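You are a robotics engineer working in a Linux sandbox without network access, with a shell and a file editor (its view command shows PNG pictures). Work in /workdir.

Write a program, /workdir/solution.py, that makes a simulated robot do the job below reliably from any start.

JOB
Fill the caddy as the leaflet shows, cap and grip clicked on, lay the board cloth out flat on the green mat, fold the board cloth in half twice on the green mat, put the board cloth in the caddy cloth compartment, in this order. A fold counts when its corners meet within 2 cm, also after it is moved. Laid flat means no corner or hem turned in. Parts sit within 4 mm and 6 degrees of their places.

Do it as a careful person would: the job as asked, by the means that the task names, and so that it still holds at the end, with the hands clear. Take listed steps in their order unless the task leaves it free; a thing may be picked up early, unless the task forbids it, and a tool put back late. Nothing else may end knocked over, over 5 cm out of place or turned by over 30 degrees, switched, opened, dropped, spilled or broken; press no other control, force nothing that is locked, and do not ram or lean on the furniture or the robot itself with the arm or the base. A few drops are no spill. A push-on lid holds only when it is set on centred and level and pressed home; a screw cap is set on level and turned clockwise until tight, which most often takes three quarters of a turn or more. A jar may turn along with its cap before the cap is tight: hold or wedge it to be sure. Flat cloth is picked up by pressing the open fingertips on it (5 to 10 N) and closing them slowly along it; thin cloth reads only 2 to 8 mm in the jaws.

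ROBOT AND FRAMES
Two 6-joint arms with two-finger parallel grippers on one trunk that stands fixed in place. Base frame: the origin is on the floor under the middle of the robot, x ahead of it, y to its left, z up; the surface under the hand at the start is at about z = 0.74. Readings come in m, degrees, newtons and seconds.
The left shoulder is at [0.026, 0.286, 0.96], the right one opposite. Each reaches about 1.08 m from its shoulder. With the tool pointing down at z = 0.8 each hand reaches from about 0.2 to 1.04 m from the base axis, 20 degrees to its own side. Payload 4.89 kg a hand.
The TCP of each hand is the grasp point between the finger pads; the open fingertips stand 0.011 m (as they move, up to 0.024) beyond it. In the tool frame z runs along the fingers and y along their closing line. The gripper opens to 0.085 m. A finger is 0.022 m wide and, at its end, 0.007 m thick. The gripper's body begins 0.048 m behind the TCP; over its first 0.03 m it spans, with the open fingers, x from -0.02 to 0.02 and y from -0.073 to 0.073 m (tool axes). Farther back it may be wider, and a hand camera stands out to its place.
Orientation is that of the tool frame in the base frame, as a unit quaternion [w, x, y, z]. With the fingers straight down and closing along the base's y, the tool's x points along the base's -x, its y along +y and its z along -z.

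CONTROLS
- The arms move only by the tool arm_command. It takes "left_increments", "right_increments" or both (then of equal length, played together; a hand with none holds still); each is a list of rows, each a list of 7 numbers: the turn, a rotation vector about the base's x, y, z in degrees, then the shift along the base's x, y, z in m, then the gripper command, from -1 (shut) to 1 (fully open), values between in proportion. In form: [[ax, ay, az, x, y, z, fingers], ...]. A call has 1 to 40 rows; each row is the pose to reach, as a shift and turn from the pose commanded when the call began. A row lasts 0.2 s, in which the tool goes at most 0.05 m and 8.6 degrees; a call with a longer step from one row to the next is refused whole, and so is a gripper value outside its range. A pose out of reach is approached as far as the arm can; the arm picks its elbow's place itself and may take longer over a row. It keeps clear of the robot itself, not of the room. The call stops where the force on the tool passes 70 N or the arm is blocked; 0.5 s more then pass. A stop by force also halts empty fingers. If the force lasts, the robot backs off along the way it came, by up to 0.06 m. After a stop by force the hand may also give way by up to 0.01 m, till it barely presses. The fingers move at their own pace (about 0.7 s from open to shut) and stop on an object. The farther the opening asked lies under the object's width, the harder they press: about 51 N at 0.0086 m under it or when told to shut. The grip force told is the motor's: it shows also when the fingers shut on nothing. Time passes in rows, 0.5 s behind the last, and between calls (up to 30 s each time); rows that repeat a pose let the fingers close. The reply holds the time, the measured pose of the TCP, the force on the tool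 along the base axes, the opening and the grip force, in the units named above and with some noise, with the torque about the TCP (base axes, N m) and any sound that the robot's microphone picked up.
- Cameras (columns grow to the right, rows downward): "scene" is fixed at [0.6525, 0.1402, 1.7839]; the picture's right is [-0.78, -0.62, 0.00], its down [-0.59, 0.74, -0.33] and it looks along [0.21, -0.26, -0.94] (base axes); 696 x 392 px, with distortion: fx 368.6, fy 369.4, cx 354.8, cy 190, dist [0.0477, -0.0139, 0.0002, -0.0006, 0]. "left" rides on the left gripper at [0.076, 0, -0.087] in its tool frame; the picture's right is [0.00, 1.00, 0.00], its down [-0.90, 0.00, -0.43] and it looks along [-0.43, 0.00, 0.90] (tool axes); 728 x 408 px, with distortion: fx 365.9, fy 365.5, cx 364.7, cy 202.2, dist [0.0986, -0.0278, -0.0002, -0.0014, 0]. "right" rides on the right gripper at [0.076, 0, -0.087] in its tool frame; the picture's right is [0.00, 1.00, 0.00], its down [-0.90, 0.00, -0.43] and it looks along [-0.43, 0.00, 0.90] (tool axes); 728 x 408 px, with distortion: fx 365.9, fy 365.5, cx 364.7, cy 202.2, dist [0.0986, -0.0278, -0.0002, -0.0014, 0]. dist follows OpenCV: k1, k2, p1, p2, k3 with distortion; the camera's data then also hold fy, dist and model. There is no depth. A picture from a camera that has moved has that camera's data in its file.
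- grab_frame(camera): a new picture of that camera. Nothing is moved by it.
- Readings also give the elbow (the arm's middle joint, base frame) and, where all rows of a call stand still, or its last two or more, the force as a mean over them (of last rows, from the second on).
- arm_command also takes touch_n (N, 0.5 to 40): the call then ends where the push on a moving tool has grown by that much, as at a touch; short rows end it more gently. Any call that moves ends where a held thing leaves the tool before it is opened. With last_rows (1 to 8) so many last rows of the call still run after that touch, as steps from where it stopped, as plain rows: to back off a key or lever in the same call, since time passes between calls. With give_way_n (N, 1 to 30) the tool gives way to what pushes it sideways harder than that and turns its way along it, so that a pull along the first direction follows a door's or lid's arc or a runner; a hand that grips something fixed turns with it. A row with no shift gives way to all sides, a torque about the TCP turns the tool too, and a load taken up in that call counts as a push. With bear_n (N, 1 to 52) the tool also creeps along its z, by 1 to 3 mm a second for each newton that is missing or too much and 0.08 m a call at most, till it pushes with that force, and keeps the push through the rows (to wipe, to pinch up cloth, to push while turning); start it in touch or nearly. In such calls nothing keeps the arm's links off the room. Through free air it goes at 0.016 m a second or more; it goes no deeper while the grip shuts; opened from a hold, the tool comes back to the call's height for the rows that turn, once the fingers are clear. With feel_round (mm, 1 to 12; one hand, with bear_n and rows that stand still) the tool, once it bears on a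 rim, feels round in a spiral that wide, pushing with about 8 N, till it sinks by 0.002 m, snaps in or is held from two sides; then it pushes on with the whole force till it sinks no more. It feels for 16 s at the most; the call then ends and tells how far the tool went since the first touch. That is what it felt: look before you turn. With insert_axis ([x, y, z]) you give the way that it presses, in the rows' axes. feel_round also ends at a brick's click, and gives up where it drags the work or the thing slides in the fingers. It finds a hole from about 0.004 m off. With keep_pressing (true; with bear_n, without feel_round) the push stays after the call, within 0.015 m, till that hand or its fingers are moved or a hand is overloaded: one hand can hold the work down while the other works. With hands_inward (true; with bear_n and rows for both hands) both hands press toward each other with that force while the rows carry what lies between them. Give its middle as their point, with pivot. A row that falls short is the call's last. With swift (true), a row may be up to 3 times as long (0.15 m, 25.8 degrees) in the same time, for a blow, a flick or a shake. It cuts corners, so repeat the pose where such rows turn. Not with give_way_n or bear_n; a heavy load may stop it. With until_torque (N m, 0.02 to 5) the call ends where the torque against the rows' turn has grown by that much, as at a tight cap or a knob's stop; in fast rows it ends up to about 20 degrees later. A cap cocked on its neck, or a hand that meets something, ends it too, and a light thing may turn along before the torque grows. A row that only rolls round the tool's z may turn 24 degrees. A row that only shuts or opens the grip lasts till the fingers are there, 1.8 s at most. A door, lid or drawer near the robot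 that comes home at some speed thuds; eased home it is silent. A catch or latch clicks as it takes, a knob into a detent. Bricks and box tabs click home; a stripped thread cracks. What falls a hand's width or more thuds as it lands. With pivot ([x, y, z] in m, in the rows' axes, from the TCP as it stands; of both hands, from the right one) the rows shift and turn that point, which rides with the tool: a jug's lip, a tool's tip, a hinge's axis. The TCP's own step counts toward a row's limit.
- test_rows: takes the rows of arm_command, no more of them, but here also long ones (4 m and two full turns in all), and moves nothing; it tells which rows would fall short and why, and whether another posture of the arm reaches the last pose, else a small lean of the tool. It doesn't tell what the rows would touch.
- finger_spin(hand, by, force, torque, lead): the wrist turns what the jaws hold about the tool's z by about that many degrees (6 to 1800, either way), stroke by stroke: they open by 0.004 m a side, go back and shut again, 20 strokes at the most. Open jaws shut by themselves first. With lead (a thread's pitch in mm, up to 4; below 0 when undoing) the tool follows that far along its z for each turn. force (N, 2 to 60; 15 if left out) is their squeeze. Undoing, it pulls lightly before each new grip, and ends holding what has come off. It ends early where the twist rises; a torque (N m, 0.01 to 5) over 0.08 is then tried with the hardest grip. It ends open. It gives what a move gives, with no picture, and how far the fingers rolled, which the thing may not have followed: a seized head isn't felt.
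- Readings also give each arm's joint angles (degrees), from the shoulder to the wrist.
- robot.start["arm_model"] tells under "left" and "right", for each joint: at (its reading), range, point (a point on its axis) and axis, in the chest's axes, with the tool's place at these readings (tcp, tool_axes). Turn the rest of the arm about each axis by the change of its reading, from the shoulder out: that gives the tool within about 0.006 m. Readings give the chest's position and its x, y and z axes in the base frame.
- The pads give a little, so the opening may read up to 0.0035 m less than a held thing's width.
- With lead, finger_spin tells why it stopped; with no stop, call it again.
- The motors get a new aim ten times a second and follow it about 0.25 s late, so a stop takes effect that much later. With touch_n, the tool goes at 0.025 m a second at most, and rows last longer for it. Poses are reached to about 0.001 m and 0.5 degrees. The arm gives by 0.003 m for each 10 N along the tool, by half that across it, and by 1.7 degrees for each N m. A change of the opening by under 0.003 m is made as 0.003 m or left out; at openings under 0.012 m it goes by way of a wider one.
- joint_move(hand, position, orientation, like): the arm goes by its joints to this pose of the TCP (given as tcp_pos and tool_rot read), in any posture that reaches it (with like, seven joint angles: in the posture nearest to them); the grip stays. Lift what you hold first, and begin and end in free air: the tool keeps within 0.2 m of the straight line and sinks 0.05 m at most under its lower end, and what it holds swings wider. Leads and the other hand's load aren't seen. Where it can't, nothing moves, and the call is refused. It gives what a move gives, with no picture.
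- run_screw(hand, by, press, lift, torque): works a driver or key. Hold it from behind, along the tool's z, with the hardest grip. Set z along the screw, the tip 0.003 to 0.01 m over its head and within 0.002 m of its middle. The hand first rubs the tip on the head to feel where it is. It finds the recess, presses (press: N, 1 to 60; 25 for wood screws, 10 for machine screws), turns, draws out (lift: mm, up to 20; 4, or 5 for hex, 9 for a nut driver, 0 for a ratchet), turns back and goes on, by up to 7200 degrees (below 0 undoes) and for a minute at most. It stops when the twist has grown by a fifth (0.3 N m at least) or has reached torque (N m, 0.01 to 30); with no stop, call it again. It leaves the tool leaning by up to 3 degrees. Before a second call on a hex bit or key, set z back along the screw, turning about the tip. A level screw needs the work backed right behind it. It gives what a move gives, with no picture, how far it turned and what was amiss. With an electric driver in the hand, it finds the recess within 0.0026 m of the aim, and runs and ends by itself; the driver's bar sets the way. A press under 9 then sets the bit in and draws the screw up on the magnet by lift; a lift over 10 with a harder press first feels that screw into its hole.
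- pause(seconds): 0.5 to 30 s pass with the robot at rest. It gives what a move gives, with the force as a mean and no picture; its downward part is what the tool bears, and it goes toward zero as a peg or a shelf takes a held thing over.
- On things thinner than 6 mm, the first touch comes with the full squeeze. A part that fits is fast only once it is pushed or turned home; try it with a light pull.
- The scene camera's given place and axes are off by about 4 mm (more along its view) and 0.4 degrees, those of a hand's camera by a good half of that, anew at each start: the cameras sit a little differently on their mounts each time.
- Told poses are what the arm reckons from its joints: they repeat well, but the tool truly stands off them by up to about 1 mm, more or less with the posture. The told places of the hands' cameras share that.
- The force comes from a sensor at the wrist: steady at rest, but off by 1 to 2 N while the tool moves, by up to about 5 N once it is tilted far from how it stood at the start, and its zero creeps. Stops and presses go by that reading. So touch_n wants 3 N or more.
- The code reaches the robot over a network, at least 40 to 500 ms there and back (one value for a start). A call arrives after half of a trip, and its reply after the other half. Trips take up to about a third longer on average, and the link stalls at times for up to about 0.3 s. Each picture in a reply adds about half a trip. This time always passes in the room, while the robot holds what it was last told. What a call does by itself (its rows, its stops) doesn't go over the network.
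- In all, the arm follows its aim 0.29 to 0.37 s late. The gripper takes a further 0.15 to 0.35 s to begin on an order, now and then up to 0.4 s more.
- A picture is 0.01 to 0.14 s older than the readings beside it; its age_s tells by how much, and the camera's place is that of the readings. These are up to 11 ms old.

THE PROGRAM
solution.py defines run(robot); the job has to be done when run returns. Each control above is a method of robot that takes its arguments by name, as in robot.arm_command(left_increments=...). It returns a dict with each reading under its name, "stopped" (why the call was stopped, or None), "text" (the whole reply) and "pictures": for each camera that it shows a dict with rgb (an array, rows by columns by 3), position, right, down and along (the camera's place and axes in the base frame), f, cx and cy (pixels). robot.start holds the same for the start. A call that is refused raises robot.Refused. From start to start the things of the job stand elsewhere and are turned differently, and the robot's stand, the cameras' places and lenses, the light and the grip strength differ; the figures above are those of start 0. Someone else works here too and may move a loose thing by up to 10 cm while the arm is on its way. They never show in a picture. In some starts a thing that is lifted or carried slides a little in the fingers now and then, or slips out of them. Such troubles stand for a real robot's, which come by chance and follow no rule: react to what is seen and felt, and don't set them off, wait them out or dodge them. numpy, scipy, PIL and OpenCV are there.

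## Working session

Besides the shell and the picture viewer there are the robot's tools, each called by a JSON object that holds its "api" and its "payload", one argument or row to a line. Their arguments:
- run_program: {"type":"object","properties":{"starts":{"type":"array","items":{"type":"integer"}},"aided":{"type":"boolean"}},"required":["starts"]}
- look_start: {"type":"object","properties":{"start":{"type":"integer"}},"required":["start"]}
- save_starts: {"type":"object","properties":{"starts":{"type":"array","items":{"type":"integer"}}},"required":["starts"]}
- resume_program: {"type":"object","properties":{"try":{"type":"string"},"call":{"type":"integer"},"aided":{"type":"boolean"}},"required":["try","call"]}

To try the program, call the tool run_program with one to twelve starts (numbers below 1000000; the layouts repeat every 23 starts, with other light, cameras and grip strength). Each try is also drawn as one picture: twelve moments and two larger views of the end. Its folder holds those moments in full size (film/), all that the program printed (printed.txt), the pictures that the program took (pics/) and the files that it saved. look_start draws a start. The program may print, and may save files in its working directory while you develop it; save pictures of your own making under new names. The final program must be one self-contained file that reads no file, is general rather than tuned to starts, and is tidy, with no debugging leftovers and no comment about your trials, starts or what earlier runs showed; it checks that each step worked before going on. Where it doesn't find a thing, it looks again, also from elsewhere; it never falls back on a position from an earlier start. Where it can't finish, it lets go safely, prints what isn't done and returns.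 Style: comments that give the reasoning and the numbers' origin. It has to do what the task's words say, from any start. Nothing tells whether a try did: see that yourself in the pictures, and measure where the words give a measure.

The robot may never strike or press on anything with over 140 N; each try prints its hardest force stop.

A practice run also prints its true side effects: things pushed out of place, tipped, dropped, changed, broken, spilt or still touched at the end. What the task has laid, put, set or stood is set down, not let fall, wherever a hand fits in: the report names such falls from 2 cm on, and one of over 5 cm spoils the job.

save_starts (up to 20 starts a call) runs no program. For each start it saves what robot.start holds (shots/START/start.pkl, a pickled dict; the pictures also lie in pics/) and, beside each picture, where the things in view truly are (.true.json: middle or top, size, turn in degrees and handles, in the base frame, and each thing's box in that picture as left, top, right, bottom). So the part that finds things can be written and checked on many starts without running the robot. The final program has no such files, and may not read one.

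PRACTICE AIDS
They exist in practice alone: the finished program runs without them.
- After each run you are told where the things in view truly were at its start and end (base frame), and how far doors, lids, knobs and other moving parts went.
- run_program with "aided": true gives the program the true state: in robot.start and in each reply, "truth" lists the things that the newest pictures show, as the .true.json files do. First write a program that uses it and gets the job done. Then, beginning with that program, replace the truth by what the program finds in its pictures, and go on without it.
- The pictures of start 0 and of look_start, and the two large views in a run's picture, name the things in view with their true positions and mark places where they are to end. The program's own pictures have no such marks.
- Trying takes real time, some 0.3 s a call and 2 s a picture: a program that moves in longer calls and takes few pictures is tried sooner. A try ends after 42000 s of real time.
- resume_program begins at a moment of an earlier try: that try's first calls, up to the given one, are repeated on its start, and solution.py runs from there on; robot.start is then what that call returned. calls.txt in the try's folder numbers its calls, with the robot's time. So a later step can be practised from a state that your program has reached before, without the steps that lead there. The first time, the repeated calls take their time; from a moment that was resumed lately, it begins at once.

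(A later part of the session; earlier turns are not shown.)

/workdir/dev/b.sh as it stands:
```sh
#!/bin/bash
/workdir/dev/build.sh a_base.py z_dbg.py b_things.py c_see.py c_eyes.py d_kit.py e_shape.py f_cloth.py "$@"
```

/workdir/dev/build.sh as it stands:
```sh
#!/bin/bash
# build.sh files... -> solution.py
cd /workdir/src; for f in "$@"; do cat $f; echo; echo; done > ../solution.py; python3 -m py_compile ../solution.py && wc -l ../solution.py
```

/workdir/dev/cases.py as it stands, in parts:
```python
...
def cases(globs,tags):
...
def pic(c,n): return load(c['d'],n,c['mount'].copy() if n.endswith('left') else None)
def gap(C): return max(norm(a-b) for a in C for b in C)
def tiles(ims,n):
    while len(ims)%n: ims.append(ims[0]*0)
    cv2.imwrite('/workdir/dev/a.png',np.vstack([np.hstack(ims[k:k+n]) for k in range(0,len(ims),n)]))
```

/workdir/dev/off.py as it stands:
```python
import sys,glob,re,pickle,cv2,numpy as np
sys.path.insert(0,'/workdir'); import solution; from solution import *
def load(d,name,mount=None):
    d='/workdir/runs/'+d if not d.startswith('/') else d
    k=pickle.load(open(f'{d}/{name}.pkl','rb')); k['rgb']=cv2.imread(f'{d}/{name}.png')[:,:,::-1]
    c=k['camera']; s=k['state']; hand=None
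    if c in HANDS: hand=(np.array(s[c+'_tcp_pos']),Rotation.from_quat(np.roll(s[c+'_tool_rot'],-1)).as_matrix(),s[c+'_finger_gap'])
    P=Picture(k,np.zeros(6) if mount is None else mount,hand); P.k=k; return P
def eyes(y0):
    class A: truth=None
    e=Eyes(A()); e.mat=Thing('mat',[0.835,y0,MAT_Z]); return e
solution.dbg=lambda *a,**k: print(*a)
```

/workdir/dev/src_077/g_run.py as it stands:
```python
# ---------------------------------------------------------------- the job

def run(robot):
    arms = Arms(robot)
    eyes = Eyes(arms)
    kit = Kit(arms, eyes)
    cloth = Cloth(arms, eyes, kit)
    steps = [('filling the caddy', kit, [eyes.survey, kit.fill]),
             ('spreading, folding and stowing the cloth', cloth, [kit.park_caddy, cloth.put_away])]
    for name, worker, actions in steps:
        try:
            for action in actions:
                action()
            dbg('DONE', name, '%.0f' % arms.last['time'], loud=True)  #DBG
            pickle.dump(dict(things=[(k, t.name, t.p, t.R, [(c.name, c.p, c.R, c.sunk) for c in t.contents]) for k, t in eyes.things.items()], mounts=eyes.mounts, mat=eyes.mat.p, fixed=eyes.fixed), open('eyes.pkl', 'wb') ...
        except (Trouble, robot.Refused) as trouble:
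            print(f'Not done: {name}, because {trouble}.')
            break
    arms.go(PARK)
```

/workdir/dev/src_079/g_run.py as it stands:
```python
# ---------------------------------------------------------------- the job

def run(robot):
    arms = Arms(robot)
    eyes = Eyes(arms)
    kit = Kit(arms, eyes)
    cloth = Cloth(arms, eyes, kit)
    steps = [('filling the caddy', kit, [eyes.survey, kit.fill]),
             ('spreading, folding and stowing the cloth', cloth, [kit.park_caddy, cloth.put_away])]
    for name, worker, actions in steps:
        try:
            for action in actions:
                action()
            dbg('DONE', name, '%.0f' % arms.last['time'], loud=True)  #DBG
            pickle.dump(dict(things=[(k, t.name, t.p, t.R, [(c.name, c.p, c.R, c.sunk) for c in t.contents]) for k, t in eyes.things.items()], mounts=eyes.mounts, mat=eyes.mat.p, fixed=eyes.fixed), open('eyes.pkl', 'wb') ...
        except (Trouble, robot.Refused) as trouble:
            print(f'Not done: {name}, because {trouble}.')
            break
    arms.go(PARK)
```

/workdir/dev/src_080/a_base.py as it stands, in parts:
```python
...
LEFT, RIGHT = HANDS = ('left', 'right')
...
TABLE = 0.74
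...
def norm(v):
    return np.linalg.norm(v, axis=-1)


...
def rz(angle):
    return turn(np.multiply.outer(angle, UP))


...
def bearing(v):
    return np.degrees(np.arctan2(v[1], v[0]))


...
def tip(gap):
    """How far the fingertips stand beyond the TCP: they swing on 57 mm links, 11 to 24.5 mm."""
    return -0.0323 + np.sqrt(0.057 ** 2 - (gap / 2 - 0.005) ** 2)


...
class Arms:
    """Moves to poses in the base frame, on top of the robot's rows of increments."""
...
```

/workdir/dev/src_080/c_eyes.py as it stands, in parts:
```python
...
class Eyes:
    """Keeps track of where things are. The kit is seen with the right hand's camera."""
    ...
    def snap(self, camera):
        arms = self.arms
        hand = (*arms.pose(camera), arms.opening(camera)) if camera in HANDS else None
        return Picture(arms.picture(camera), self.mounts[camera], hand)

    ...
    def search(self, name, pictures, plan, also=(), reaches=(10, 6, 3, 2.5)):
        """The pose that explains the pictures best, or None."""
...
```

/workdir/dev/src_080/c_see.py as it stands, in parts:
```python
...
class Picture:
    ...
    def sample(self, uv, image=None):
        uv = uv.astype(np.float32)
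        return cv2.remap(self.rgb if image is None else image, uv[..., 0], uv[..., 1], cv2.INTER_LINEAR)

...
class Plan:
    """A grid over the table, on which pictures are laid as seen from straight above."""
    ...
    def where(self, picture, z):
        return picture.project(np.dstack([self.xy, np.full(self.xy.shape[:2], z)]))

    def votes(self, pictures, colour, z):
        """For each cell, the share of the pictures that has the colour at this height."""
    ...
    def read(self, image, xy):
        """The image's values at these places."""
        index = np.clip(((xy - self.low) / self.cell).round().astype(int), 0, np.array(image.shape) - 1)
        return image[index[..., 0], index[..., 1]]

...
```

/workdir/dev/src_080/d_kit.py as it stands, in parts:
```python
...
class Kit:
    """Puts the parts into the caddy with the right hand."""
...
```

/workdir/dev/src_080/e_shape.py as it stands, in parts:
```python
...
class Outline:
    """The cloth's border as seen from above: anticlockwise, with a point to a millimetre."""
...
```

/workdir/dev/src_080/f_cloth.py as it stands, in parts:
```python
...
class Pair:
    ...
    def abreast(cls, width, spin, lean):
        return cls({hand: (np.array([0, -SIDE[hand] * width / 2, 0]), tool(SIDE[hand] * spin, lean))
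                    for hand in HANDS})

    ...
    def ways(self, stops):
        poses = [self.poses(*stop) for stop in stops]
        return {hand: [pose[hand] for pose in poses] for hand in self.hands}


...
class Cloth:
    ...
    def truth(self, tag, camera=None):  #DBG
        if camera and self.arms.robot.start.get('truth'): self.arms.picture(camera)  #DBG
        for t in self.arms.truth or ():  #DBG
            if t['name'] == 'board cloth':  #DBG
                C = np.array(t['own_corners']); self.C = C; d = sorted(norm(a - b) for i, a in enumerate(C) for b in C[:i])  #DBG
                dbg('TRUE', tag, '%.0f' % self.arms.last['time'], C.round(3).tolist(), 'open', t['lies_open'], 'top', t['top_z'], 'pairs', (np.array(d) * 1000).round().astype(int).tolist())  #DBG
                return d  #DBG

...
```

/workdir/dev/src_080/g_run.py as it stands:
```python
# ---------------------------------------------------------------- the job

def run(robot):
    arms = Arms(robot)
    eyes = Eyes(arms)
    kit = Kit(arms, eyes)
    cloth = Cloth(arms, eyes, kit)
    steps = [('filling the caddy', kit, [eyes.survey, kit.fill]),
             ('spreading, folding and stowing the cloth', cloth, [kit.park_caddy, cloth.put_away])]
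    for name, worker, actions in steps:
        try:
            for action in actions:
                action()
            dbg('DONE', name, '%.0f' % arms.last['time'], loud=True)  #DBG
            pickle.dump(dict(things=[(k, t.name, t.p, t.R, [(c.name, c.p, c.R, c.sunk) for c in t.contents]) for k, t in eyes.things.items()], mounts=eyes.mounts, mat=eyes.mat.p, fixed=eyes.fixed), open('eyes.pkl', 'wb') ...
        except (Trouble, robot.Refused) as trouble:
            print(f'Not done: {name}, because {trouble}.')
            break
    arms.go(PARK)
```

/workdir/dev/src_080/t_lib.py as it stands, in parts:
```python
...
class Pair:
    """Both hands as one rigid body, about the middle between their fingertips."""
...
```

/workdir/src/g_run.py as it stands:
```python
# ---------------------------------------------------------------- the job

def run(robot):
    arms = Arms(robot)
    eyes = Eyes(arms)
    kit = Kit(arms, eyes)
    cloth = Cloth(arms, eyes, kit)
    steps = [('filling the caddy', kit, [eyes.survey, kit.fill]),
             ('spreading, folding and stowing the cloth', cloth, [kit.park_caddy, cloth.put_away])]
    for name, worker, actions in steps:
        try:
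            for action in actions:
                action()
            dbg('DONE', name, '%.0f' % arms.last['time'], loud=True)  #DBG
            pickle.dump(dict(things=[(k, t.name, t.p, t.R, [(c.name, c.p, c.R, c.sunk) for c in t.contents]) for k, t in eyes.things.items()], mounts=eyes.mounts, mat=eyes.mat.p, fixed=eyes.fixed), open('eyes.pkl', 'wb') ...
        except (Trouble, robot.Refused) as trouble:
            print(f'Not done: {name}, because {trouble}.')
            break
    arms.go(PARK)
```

View /workdir/dev/a.png

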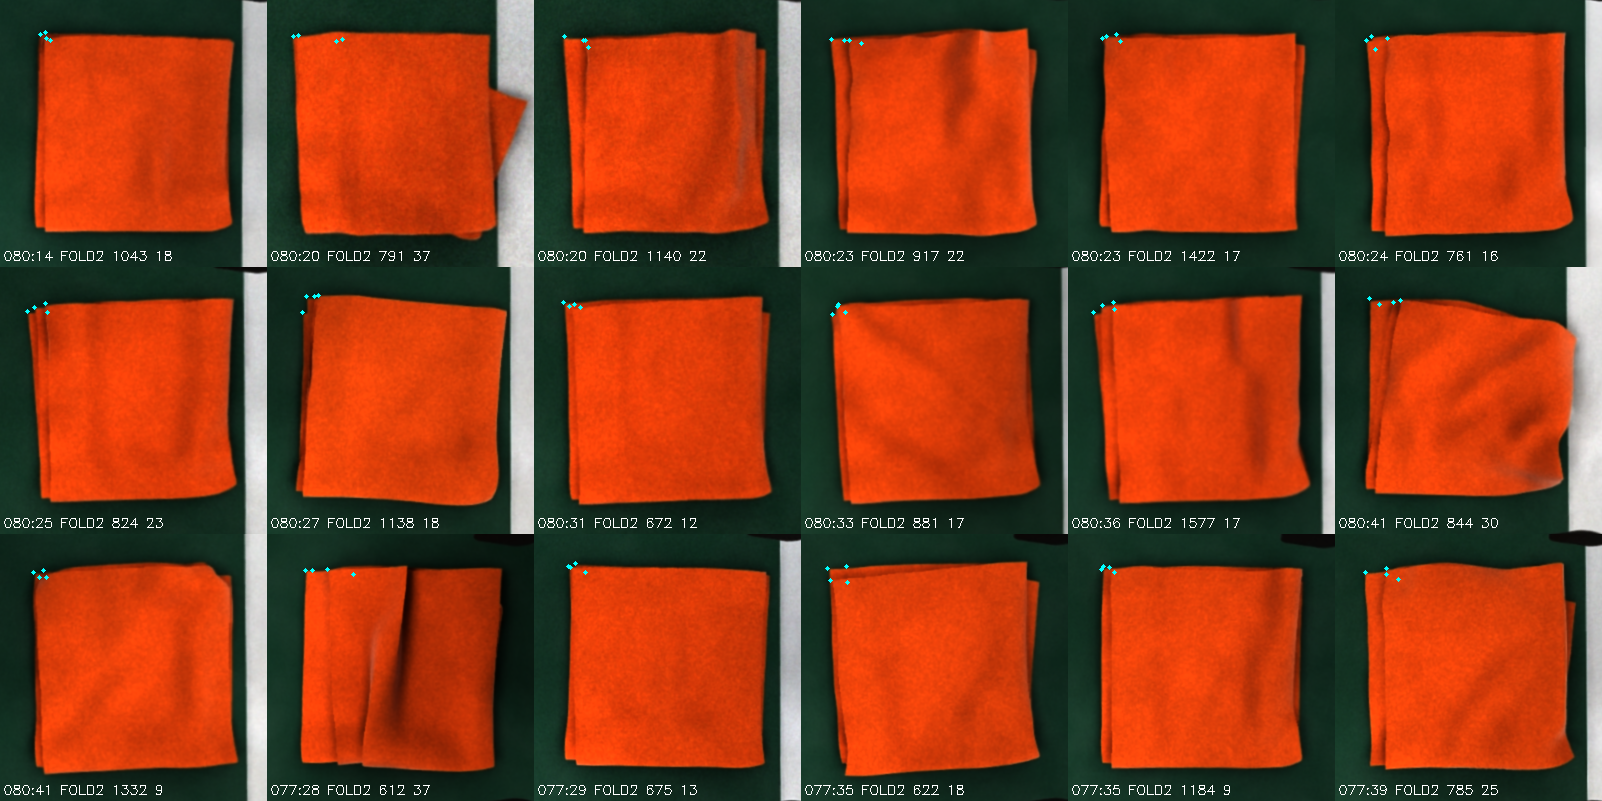

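```bash
cd /workdir/dev; cat > k7.py <<'E'
from cases import *
cs=cases(sys.argv[1].split(','),sys.argv[2].split(','))
rows=[]
for c in cs:
    C=c['C']; q=c['quad']
    if gap(C)>0.06: continue
    P=pic(c,c['top']); plan=Plan(q.mean(0)-.12,q.mean(0)+.12,.001)
    o=Outline(plan,plan.votes([P],'orange',0.746)>.5); q=o.quad
    R=rz(bearing(q[1]-q[0])-90)[:2,:2]; l=(o.xy-o.middle)@R; D=(C[:,:2]-o.middle)@R
    far=l[l[:,0]>0]; left=l[l[:,1]>0.02]
    rows.append((np.ptp(far[:,1])*1000,np.ptp(left[:,0])*1000,np.ptp(l[:,0])*1000,(far[:,1].max()-D[:,1].min())*1000,np.ptp(D[:,1])*1000,np.ptp(D[:,0])*1000,np.ptp(C[:,2])*1000,gap(C)*1000,c['d'][-11:],c['tag']))
for r in sorted(rows): print('W %3.0f Hl %3.0f H %3.0f | in %2.0f dy %2.0f dx %2.0f dz %2.0f max %2.0f %s %s'%r)
E
python3 k7.py 077,079,080 FOLD2;  python3 k7.py 080 STOWED
```

```text
W 146 Hl 153 H 153 | in  8 dy  8 dx  8 dz  6 max 11 /079_start7 FOLD2
W 147 Hl 151 H 151 | in 10 dy 10 dx  6 dz 15 max 17 080_start33 FOLD2
W 147 Hl 152 H 152 | in 10 dy 10 dx  8 dz  5 max 12 079_start12 FOLD2
W 147 Hl 151 H 152 | in 16 dy 16 dx  9 dz  7 max 16 080_start24 FOLD2
W 148 Hl 152 H 156 | in 24 dy 23 dx 16 dz  6 max 27 /079_start9 FOLD2
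W 148 Hl 153 H 154 | in 11 dy  9 dx  6 dz  4 max 10 080_start41 FOLD2
W 149 Hl 151 H 151 | in 10 dy  7 dx  7 dz 18 max 19 080_start14 FOLD2
W 149 Hl 152 H 152 | in  7 dy  6 dx  5 dz 11 max 13 077_start43 FOLD2
W 149 Hl 150 H 154 | in 12 dy 11 dx  6 dz 15 max 15 /079_start3 FOLD2
W 149 Hl 150 H 150 | in  9 dy  9 dx  4 dz  6 max  9 077_start35 FOLD2
W 150 Hl 151 H 156 | in 36 dy 37 dx  3 dz 13 max 38 077_start28 FOLD2
W 150 Hl 151 H 152 | in 11 dy 13 dx  9 dz 20 max 25 079_start10 FOLD2
W 150 Hl 151 H 155 | in  9 dy 10 dx  4 dz  5 max 10 /079_start2 FOLD2
W 150 Hl 150 H 151 | in 11 dy 11 dx  6 dz 10 max 13 077_start29 FOLD2
W 151 Hl 152 H 152 | in 11 dy 12 dx 12 dz  7 max 18 080_start27 FOLD2
W 152 Hl 153 H 153 | in 11 dy 12 dx  4 dz  6 max 13 080_start31 FOLD2
W 152 Hl 151 H 152 | in  9 dy  8 dx  7 dz  6 max 10 077_start42 FOLD2
W 153 Hl 156 H 156 | in 12 dy 11 dx 13 dz 14 max 18 /079_start6 FOLD2
W 153 Hl 152 H 154 | in 14 dy 14 dx  5 dz  6 max 14 /079_start7 FOLD2
W 154 Hl 151 H 151 | in 13 dy 11 dx  6 dz 15 max 18 080_start23 FOLD2
W 155 Hl 150 H 152 | in 15 dy 16 dx  6 dz  6 max 18 080_start36 FOLD2
W 155 Hl 151 H 157 | in 20 dy 18 dx  5 dz 22 max 22 080_start20 FOLD2
W 155 Hl 152 H 152 | in 11 dy 13 dx  5 dz 15 max 19 /079_start5 FOLD2
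W 155 Hl 151 H 156 | in 22 dy 21 dx  5 dz 20 max 22 080_start23 FOLD2
W 155 Hl 151 H 152 | in 16 dy 17 dx  2 dz 18 max 23 080_start25 FOLD2
W 156 Hl 153 H 154 | in 24 dy 25 dx  7 dz  7 max 26 077_start39 FOLD2
W 157 Hl 156 H 156 | in 16 dy 14 dx 12 dz  8 max 18 077_start35 FOLD2
W 158 Hl 151 H 152 | in 28 dy 26 dx  7 dz 16 max 30 080_start41 FOLD2
W 173 Hl 158 H 171 | in 49 dy 36 dx 10 dz  2 max 37 080_start20 FOLD2
W 149 Hl 152 H 153 | in  6 dy  7 dx  6 dz  7 max 10 080_start24 STOWED
W 151 Hl 155 H 155 | in  6 dy  3 dx 10 dz  8 max 10 080_start31 STOWED
W 152 Hl 155 H 156 | in  4 dy  5 dx 14 dz  4 max 14 080_start41 STOWED
W 153 Hl 153 H 153 | in 35 dy 32 dx 35 dz  9 max 47 080_start23 STOWED
W 153 Hl 159 H 159 | in 13 dy  9 dx 20 dz  5 max 20 080_start36 STOWED
W 154 Hl 157 H 157 | in  7 dy 10 dx 16 dz 19 max 24 080_start27 STOWED
W 156 Hl 161 H 162 | in 18 dy 19 dx 21 dz  9 max 27 080_start41 STOWED
W 165 Hl 158 H 158 | in 27 dy 25 dx 21 dz 10 max 34 080_start25 STOWED
```

```bash
cd /workdir; grep -n -i -E "CADDY|COMPART" src/b_things.py; cd dev; python3 - <<'E'
from cases import *
for d in sorted(glob.glob('/workdir/runs/080_start*')):
    L=open(d+'/log.txt').read().split('\n')
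    for k,l in enumerate(L):
        if l.startswith('TRUE over'):
            n=L[k-1].split()[1]; P=load(d,n); s=P.k['state']
            tp=np.mean([np.array(s[h+'_tcp_pos'])+tip(0)*Rotation.from_quat(np.roll(s[h+'_tool_rot'],-1)).as_matrix()[:,2] for h in HANDS],0)
            C=np.array(ast.literal_eval(re.search(r'(\[\[.*\]\]) open',l)[1])); C=C[np.argsort(C[:,0])]
            comp=[t for t in P.k['truth'] if 'compartment' in t['name']]
            print(d[-7:],n,tp.round(3),((C-tp)*1000).round().astype(int).tolist(),comp and (comp[0]['top'],comp[0]['size']))
E
```

```text
62:# The caddy: a cloth compartment at -y, and at +y a block with the holes.
63:CADDY_HALF, CADDY_TOP, CADDY_FLOOR = np.array([0.105, 0.156]), 0.036, 0.004
64:COMPARTMENT = np.array([0., -0.052, CADDY_FLOOR])
67:DOTS = [at(hole - [0, 0.0174, 0], CADDY_TOP) for hole in PEN_HOLES]
68:CADDY_MARKS = [*(ring(0.00865, CADDY_TOP - 0.001, *hole[:2]) for hole in PEN_HOLES),
69:               *(ring(0.0043, CADDY_TOP, *dot[:2]) for dot in DOTS),
70:               ring(0.021, CADDY_TOP - 0.001, *BOTTLE_HOLE[:2])]
72:CADDY_BALLS = np.vstack([
136:        if self.name == 'caddy':
137:            return [(mark, 'mark') for mark in CADDY_MARKS]
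147:        local = CADDY_BALLS if self.name == 'caddy' else self.shape.balls
start23 v140_scene [ 0.751 -0.305  0.92 ] [[-12, 65, -122], [-1, 70, -129], [14, 72, -117], [17, 69, -121]] ([0.702, -0.3, 0.744], [0.2, 0.198])
start24 v087_scene [ 0.752 -0.294  0.92 ] [[-2, 66, -136], [8, 71, -140], [8, 74, -138], [13, 70, -129]] []
start25 v095_scene [ 0.752 -0.305  0.92 ] [[2, 57, -135], [11, 72, -128], [14, 71, -125], [24, 83, -99]] ([0.703, -0.301, 0.744], [0.2, 0.198])
start27 v111_scene [ 0.751 -0.292  0.92 ] [[-4, 77, -135], [-3, 75, -144], [6, 66, -142], [8, 68, -132]] ([0.701, -0.288, 0.744], [0.2, 0.198])
start31 v085_scene [ 0.75  -0.305  0.92 ] [[3, 64, -143], [4, 63, -144], [15, 65, -144], [15, 66, -135]] ([0.703, -0.301, 0.744], [0.2, 0.198])
start36 v132_scene [ 0.751 -0.293  0.919] [[-3, 65, -128], [7, 72, -128], [8, 78, -125], [9, 76, -110]] []
start41 v099_scene [ 0.753 -0.294  0.92 ] [[5, 67, -125], [14, 82, -127], [22, 79, -121], [35, 86, -94]] []
start41 v140_scene [ 0.753 -0.294  0.92 ] [[-12, 69, -125], [-7, 73, -126], [-1, 73, -127], [15, 71, -119]] []
```

```bash
cd /workdir; sed -n 40,82p src/b_things.py; grep -B1 "TRUE over" runs/080_start23/log.txt | head -2 | cut -c1-60; grep -E " 15(6[0-9]|7[0-9])\.[0-9] s" runs/080_start23/calls.txt; grep -B1 "TRUE over" runs/080_start27/log.txt | head -1 | cut -c1-60;  grep -E " 12(1[5-9]|2[0-9])\.[0-9] s" runs/080_start27/calls.txt
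```

```text
    balls = balls_along([0], [0], zs, radius)
    balls[:, 3] = np.interp(zs, [z for _, z in profile], [r for r, _ in profile])
    outline = np.vstack([ring(r, z) for r, z in profile])
    return Shape(colour, outline, balls, 2 * radius, height, **more)


PENS = ('black pen', 'blue pen', 'red pen', 'green pen')
PEN_BAND = 0.098    # the white ring under a pen's cap
SHAPES = {
    'pad': box_shape('black', 0.014, inset=0.0009),
    'grip': box_shape('yellow', 0.022),
    'bottle': round_shape('teal', [(0.02, 0.001), (0.02, 0.076), (0.0175, 0.084), (0.0125, 0.089)],
                          0.116, grip_z=0.076, plain=(0.01, 0.07, 0.08),
                          printed=[(0.008, 0.062), (0.086, 1)], foot=0.01),
    'cap': round_shape('teal', [(0.0125, 0), (0.0125, 0.029), (0.0115, 0.03)], 0.03, plain=(0.01, 0.028)),
    **{pen: round_shape(pen.split()[0], [(0.0078, 0), (0.0078, 0.131), (0.0065, 0.134)], 0.134,
                        grip_z=0.121, plain=(0.115, 0.135), printed=[(0.029, 0.104)], foot=0.029)
       for pen in PENS},
}
BOTTLE_NECK = np.vstack([ring(0.012, 0.089), ring(0.011, 0.103), ring(0.006, 0.116)])
RACK_FLOOR, RACK_TOP = 0.005, 0.031

# The caddy: a cloth compartment at -y, and at +y a block with the holes.
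CADDY_HALF, CADDY_TOP, CADDY_FLOOR = np.array([0.105, 0.156]), 0.036, 0.004
COMPARTMENT = np.array([0., -0.052, CADDY_FLOOR])
RECESS, BOTTLE_HOLE = np.array([-0.0342, 0.0815, 0.031]), np.array([0.074, 0.104, 0.005])
PEN_HOLES = [np.array([-0.082 + 0.036 * k, 0.134, 0.005]) for k in range(4)]
DOTS = [at(hole - [0, 0.0174, 0], CADDY_TOP) for hole in PEN_HOLES]
CADDY_MARKS = [*(ring(0.00865, CADDY_TOP - 0.001, *hole[:2]) for hole in PEN_HOLES),
               *(ring(0.0043, CADDY_TOP, *dot[:2]) for dot in DOTS),
               ring(0.021, CADDY_TOP - 0.001, *BOTTLE_HOLE[:2])]
MAT_HALF, MAT_Z = np.array([0.183, 0.167]), TABLE + 0.002
CADDY_BALLS = np.vstack([
    balls_along([-0.102, 0.102], np.arange(-0.153, 0.05, 0.017), [0.026], 0.006),
    balls_along(np.linspace(-0.102, 0.102, 13), [-0.153], [0.026], 0.006),
    balls_along(np.linspace(-0.095, 0.095, 10), np.linspace(0.057, 0.146, 5), [0.024], 0.012)])


class Thing:
    def __init__(self, name, p, R=None, sunk=-1., contents=()):
        self.name, self.p = name, np.array(p, float)
        self.R = np.eye(3) if R is None else R
        self.shape = SHAPES.get(name)
  pic v140_scene 1567.0000
TRUE over 1567 [[0.765, -0.233, 0.803], [0.768, -0.236, 0.79
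674 1562.4 s arm_command
675 1567.0 s arm_command
676 1567.1 s grab_frame
677 1569.5 s arm_command
678 1573.9 s arm_command
679 1575.7 s arm_command
680 1577.7 s arm_command
  pic v111_scene 1221.3000
531 1216.7 s arm_command
532 1221.3 s arm_command
533 1221.3 s grab_frame
534 1223.8 s arm_command
535 1228.1 s arm_command
```

```bash
cd /workdir; cat > src/t_x.py <<'E'
def run(robot):
    arms = Arms(robot); eyes = Eyes(arms); kit = Kit(arms, eyes); c = Cloth(arms, eyes, kit)
    arms.gap = {LEFT: 0, RIGHT: 0}
    eyes.snap('scene'); t = [t for t in arms.truth if t['name'] == 'kit caddy'][0]
    wall, y = t['centre'][0] + 0.047, t['centre'][1] - 0.005
    c.truth('x'); order = np.argsort(c.C[:, 0])
    def z(tag):
        c.truth(tag, 'scene'); D = c.C[order]
        print('%-6s' % tag, ' '.join('%4d%4d%4d|' % tuple(q) for q in ((D - [wall, y, 0.744]) * 1000).round()), 'max %d' % (1000 * max(norm(a - b) for a in D for b in D)))
    pair = Pair.abreast(0.118, 90, 11)
    go = lambda stops, step=0.015: arms.go(pair.ways([(wall + a, y, b, t) for a, b, t in stops]), step=step, hold=1)
    end = [(-0.13, 0.778, 30), (-0.155, 0.76, 35)]
    V = dict(A=[[(-0.04, 0.887, 28), (0.002, 0.887, 30), (-0.002, 0.868, 30)], [(-0.035, 0.85, 28)], [(-0.08, 0.82, 28), *end]],
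             B=[[(-0.04, 0.965, 28), (0.012, 0.965, 30), (0.008, 0.925, 30)], [(-0.015, 0.885, 30)], [(-0.045, 0.84, 28)], [(-0.085, 0.805, 28), *end]],
             C=[[(-0.022, 0.9, 30), (-0.022, 0.878, 30)], [(-0.045, 0.858, 28)], [(-0.085, 0.82, 28), *end]],
             D=[[(0.005, 0.915, 30), (0, 0.895, 30)], [(-0.035, 0.855, 28)], [(-0.08, 0.815, 28), *end]])
    for k, v in enumerate('BDCABDC'):
        if k < 4:
            for j, part in enumerate(V[v]): go(part); z(v + str(j))
        else: go(sum(V[v], [])); z(v)
        go([(-0.12, 0.82, 30), (-0.05, 0.92, 25)], 0.02)
    z('over')
E
dev/b.sh t_x.py
```

```text
2232 ../solution.py
```

{"api": "resume_program", "payload": {
  "try": "080_start23",
  "call": 676,
  "aided": true
}}

```text
start 23: the program ran to its end; ended at 1455 s after 43 calls; force stops 7, the hardest at 209 N; side effects: care cloth on the floor; picture: runs/084_start23/film.png
truly, at the start (base frame, m): kit caddy middle [0.789, -0.145, 0.76], turned -145.0 degrees; kit pen middle [0.945, -0.478, 0.812], turned -90.0 degrees; kit pen middle [0.945, -0.386, 0.812], turned -90.0 degrees; kit pen middle [0.945, -0.524, 0.812], turned -90.0 degrees; kit pen middle [0.945, -0.432, 0.812], turned -90.0 degrees; cleaner bottle middle [0.655, -0.416, 0.798], turned 12.0 degrees; eraser pad middle [1.045, -0.431, 0.751], turned 72.0 degrees; spray cap middle [0.698, -0.48, 0.755], turned 83.0 degrees; eraser grip middle [0.811, -0.456, 0.751], turned -10.0 degrees; board cloth middle [0.79, 0.314, 0.761], its own corners [[0.676, 0.291, 0.743], [0.779, 0.32, 0.741], [0.885, 0.412, 0.741], [0.739, 0.26, 0.794]], 20% lying open; green mat top [0.835, 0.058, 0.742], turned -90.0 degrees; caddy cloth compartment top [0.759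, -0.103, 0.746], turned -145.0 degrees
truly, at the end (base frame, m): kit caddy middle [0.754, -0.299, 0.758], turned -90.0 degrees; kit pen middle [0.888, -0.217, 0.812], turned -19.0 degrees; kit pen middle [0.888, -0.253, 0.812], turned 41.0 degrees; kit pen middle [0.887, -0.289, 0.812], turned 6.0 degrees; kit pen middle [0.888, -0.325, 0.812], turned -2.0 degrees; cleaner bottle middle [0.858, -0.372, 0.803], turned 80.0 degrees; eraser pad middle [0.835, -0.264, 0.782], turned 90.0 degrees; spray cap middle [0.858, -0.372, 0.851], turned 158.0 degrees; eraser grip middle [0.835, -0.264, 0.797], turned 90.0 degrees; board cloth middle [0.454, 0.118, 0.017], its own corners [[0.446, 0.242, 0.013], [0.381, 0.178, 0.003], [0.346, 0.143, 0.009], [0.447, 0.007, 0.001]], 24% lying open; green mat top [0.835, 0.058, 0.742], turned -90.0 degrees; caddy cloth compartment top [0.702, -0.3, 0.744], turned -90.0 degrees
B0     -455 447-735| -420 482-741| -355 546-731| -354 311-743| max 235
B1     -455 447-735| -420 482-741| -355 546-731| -354 311-743| max 235
B2     -455 447-735| -420 482-741| -355 546-731| -354 311-743| max 235
B3     -455 447-735| -420 482-741| -355 546-731| -354 311-743| max 235
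D0     -455 447-735| -420 482-741| -355 546-731| -354 311-743| max 235
D1     -455 447-735| -420 482-741| -355 546-731| -354 311-743| max 235
D2     -455 447-735| -420 482-741| -355 546-731| -354 311-743| max 235
C0     -455 447-735| -420 482-741| -355 546-731| -354 311-743| max 235
C1     -455 447-735| -420 482-741| -355 546-731| -354 311-743| max 235
C2     -455 447-735| -420 482-741| -355 546-731| -354 311-743| max 235
A0     -455 447-735| -420 482-741| -355 546-731| -354 311-743| max 235
A1     -455 447-735| -420 482-741| -355 546-731| -354 311-743| max 235
A2     -455 447-735| -420 482-741| -355 546-731| -354 311-743| max 235
B      -455 447-735| -420 482-741| -355 546-731| -354 311-743| max 235
D      -455 447-735| -420 482-741| -355 546-731| -354 311-743| max 235
C      -455 447-735| -420 482-741| -355 546-731| -354 311-743| max 235
over   -455 447-735| -420 482-741| -355 546-731| -354 311-743| max 235
```

```bash
cd /workdir; dev/b.sh g_run.py; cd dev; cat > lf.py <<'E'
from cases import *
ims=[]
for d in sorted(glob.glob('/workdir/runs/080_start*')):
    names=[f.split('/')[-1][:-4] for f in sorted(glob.glob(d+'/v00[1-7]*.pkl'))]
    P=[load(d,n) for n in names]; E=pickle.load(open(d+'/eyes.pkl','rb')); y0=E['mat'][1]
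    plan=Plan([0.9,y0-0.8],[1.35,y0+0.4],0.003)
    ink=plan.votes(P[1:],'ink',TABLE); im=np.dstack([np.uint8(255-ink*255)]*3)
    for b in E['fixed'][13:]:
        if b[2]<0.76: cv2.circle(im,(int((b[1]-plan.low[1])/.003),int((b[0]-.9)/.003)),2,(0,0,255),-1)
    f=E['fixed'][13:]; f=f[f[:,2]<.76]; print(d[-7:],'y0 %.3f'%y0,(f[[0,-1],:2]-[0,y0]).round(3).tolist())
    sc=np.uint8(np.clip(P[0].sample(plan.where(P[0],TABLE))[...,::-1]*200,0,255))
    ims.append(np.vstack([im[::-1,::-1],sc[::-1,::-1]]))
tiles(ims,4)
E
python3 lf.py
```

```text
2229 ../solution.py
start14 y0 0.108 [[1.064, -0.392], [1.158, 0.048]]
start20 y0 0.108 [[1.132, -0.423], [1.116, 0.027]]
start23 y0 0.058 [[1.029, -0.324], [1.183, 0.099]]
start24 y0 0.108 [[1.135, -0.34], [1.128, 0.08]]
start25 y0 0.096 [[1.088, -0.416], [1.088, 0.004]]Traceback (most recent call last):
  File "/workdir/dev/lf.py", line 10, in <module>
    f=E['fixed'][13:]; f=f[f[:,2]<.76]; print(d[-7:],'y0 %.3f'%y0,(f[[0,-1],:2]-[0,y0]).round(3).tolist())
                                                                   ~^^^^^^^^^^^
IndexError: index 0 is out of bounds for axis 0 with size 0
```

View /workdir/dev/a.png

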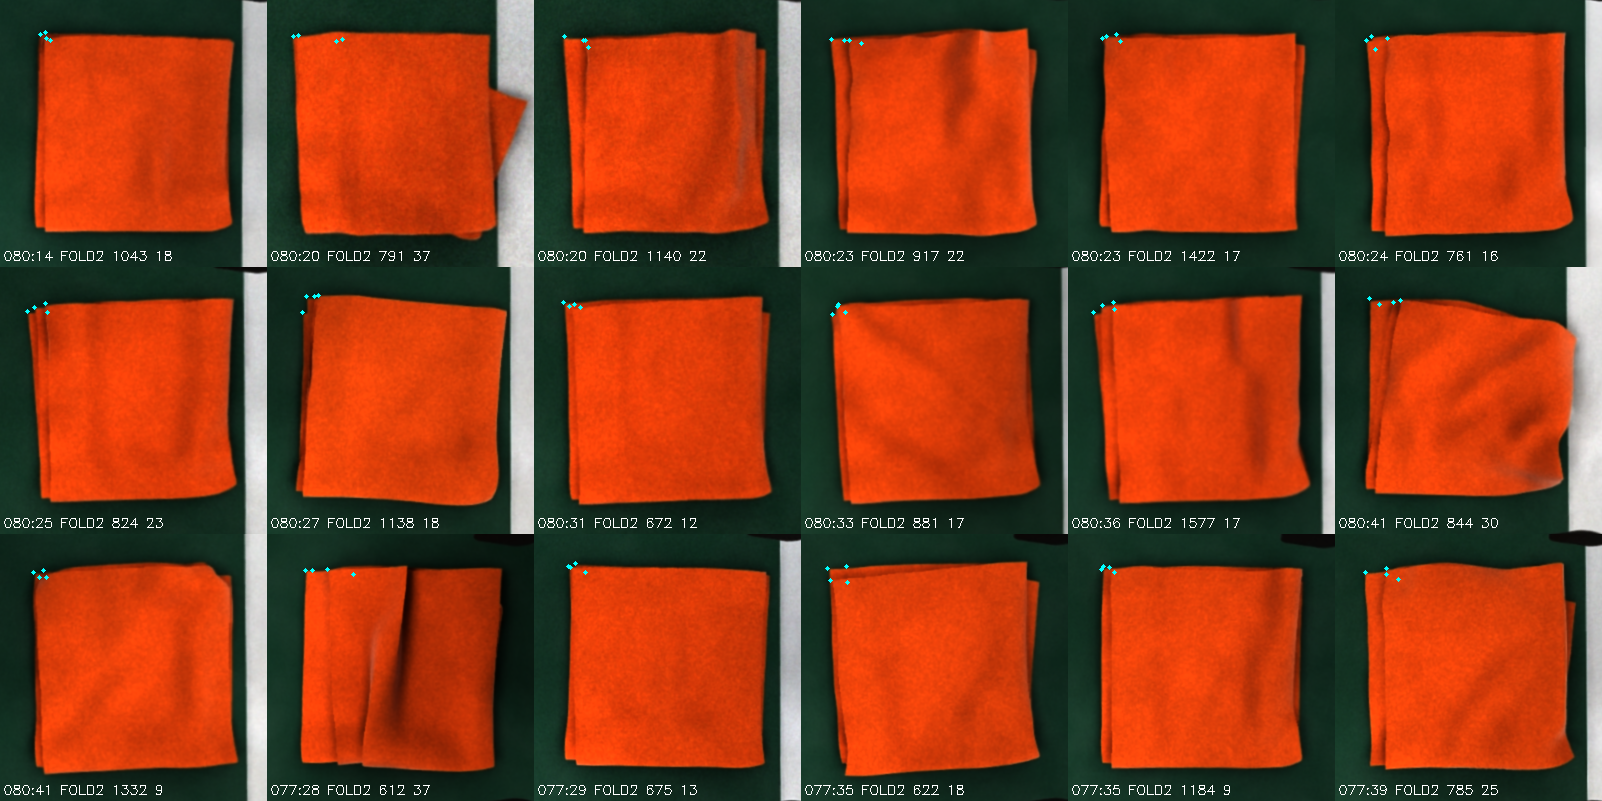

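```bash
cd /workdir/dev; sed -i 's/(f\[\[0,-1\],:2\]-\[0,y0\]).round(3).tolist())/len(f) and (f[[0,-1],:2]-[0,y0]).round(3).tolist())/' lf.py; python3 lf.py | tail -7
```

```text
start26 y0 0.221 0
start27 y0 0.107 [[1.091, -0.505], [1.12, -0.086]]
start31 y0 0.058 [[1.133, -0.304], [1.147, 0.116]]
start33 y0 0.119 [[1.081, -0.384], [1.15, -0.03]]
start36 y0 0.108 [[1.032, -0.525], [1.103, -0.081]]
start38 y0 0.115 [[1.101, -0.457], [1.145, -0.039]]
start41 y0 0.107 [[1.1, -0.424], [1.092, 0.055]]
```

View /workdir/dev/a.png

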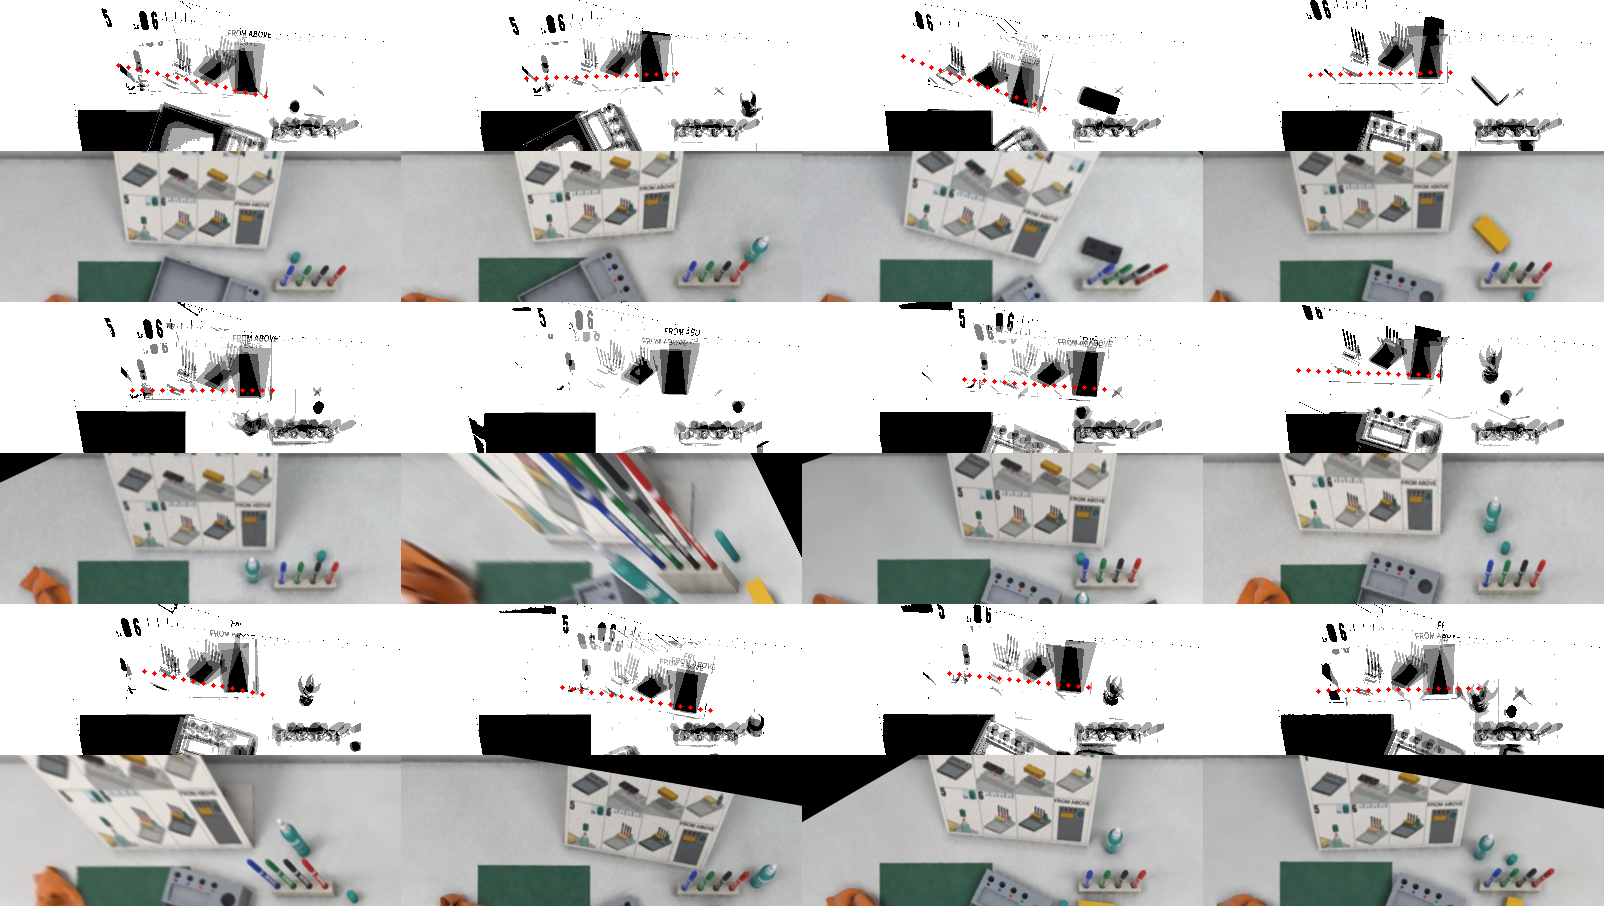

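```bash
cd /workdir; cat dev/sub.py; grep -n "scene" src/[a-g]_*.py | grep -v DBG; grep -n -B3 -A12 "NOT IN PLACE" runs/080_start31/log.txt | cut -c1-170 | head -40
```

```text
def sub(f,a,b,n=1):
    f='/workdir/src/'+f
    s=open(f).read(); assert s.count(a)>=1,(f,a); assert n==0 or s.count(a)==1,('many',f,a); open(f,'w').write(s.replace(a,b))
src/c_eyes.py:95:        self.mounts = {camera: np.zeros(6) for camera in (*HANDS, 'scene')}
src/c_eyes.py:214:    def find_mat(self, scene):
src/c_eyes.py:216:        patches = plan.patches(plan.votes([scene], 'mat', MAT_Z) > 0.5, 0.03, 0.01)
src/c_eyes.py:221:        self.mat = fit(Thing('mat', at(corner - MAT_HALF, MAT_Z)), [scene], STANDING)
src/c_eyes.py:223:    def find_leaflet(self, scene):
src/c_eyes.py:228:            scene.cover(scene.free, np.vstack(balls[..., :3] + (balls[..., 3:] + 0.015) * ring(1, 0, count=8)))
src/c_eyes.py:229:        ink = plan.votes([scene], 'ink', TABLE)
src/c_eyes.py:251:        scene = self.snap('scene')
src/c_eyes.py:252:        self.find_mat(scene)
src/c_eyes.py:272:        self.find_leaflet(scene)
src/f_cloth.py:75:        for patch in plan.patches(plan.votes([self.eyes.snap('scene')], 'orange', MAT_Z) > 0.5, 0.004, 0.01):
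src/f_cloth.py:339:        area = plan.votes([self.eyes.snap('scene')], 'orange', MAT_Z).sum() * plan.cell ** 2
92-  touch bottle [ 0.0005 -0.0001 -0.0006] [ 2.9 -2.8 -1.2]
93-  pic v026_right 156.5000
94-  check bottle match 0.00 views 0.00 [0. 0. 0.] 0.0
95:NOT IN PLACE bottle
96-  pic v027_right 161.2000
97-  pic v028_right 165.0000
98-  pic v029_right 168.9000
99-  search bottle ['1.00/2.4', '1.00/1.5', '1.00/0.1', '0.04/1.2'] [ 0.8547 -0.23    0.7466] 1.0000
100-    audit bottle err [-2.3 -0.   0.6] tilt 1  
101-   found bottle [ 0.8547 -0.23    0.7466] 1.0000
102-take cap [ 1.0563 -0.4455  0.74  ] lean 27 roll -133 [-0.015   0.      0.1555] 0.0119 True
103-  pic v030_right 174.3000
104-  check cap match 1.00 views 1.00 [ 1.3 -0.5 -0. ] 0.2
105-    audit cap err [-1.4  1.  -0. ] tilt 0  
106-  pic v031_right 176.6000
107-  check cap match 1.00 views 1.00 [ 0.8  0.5 -0. ] -4.3
```

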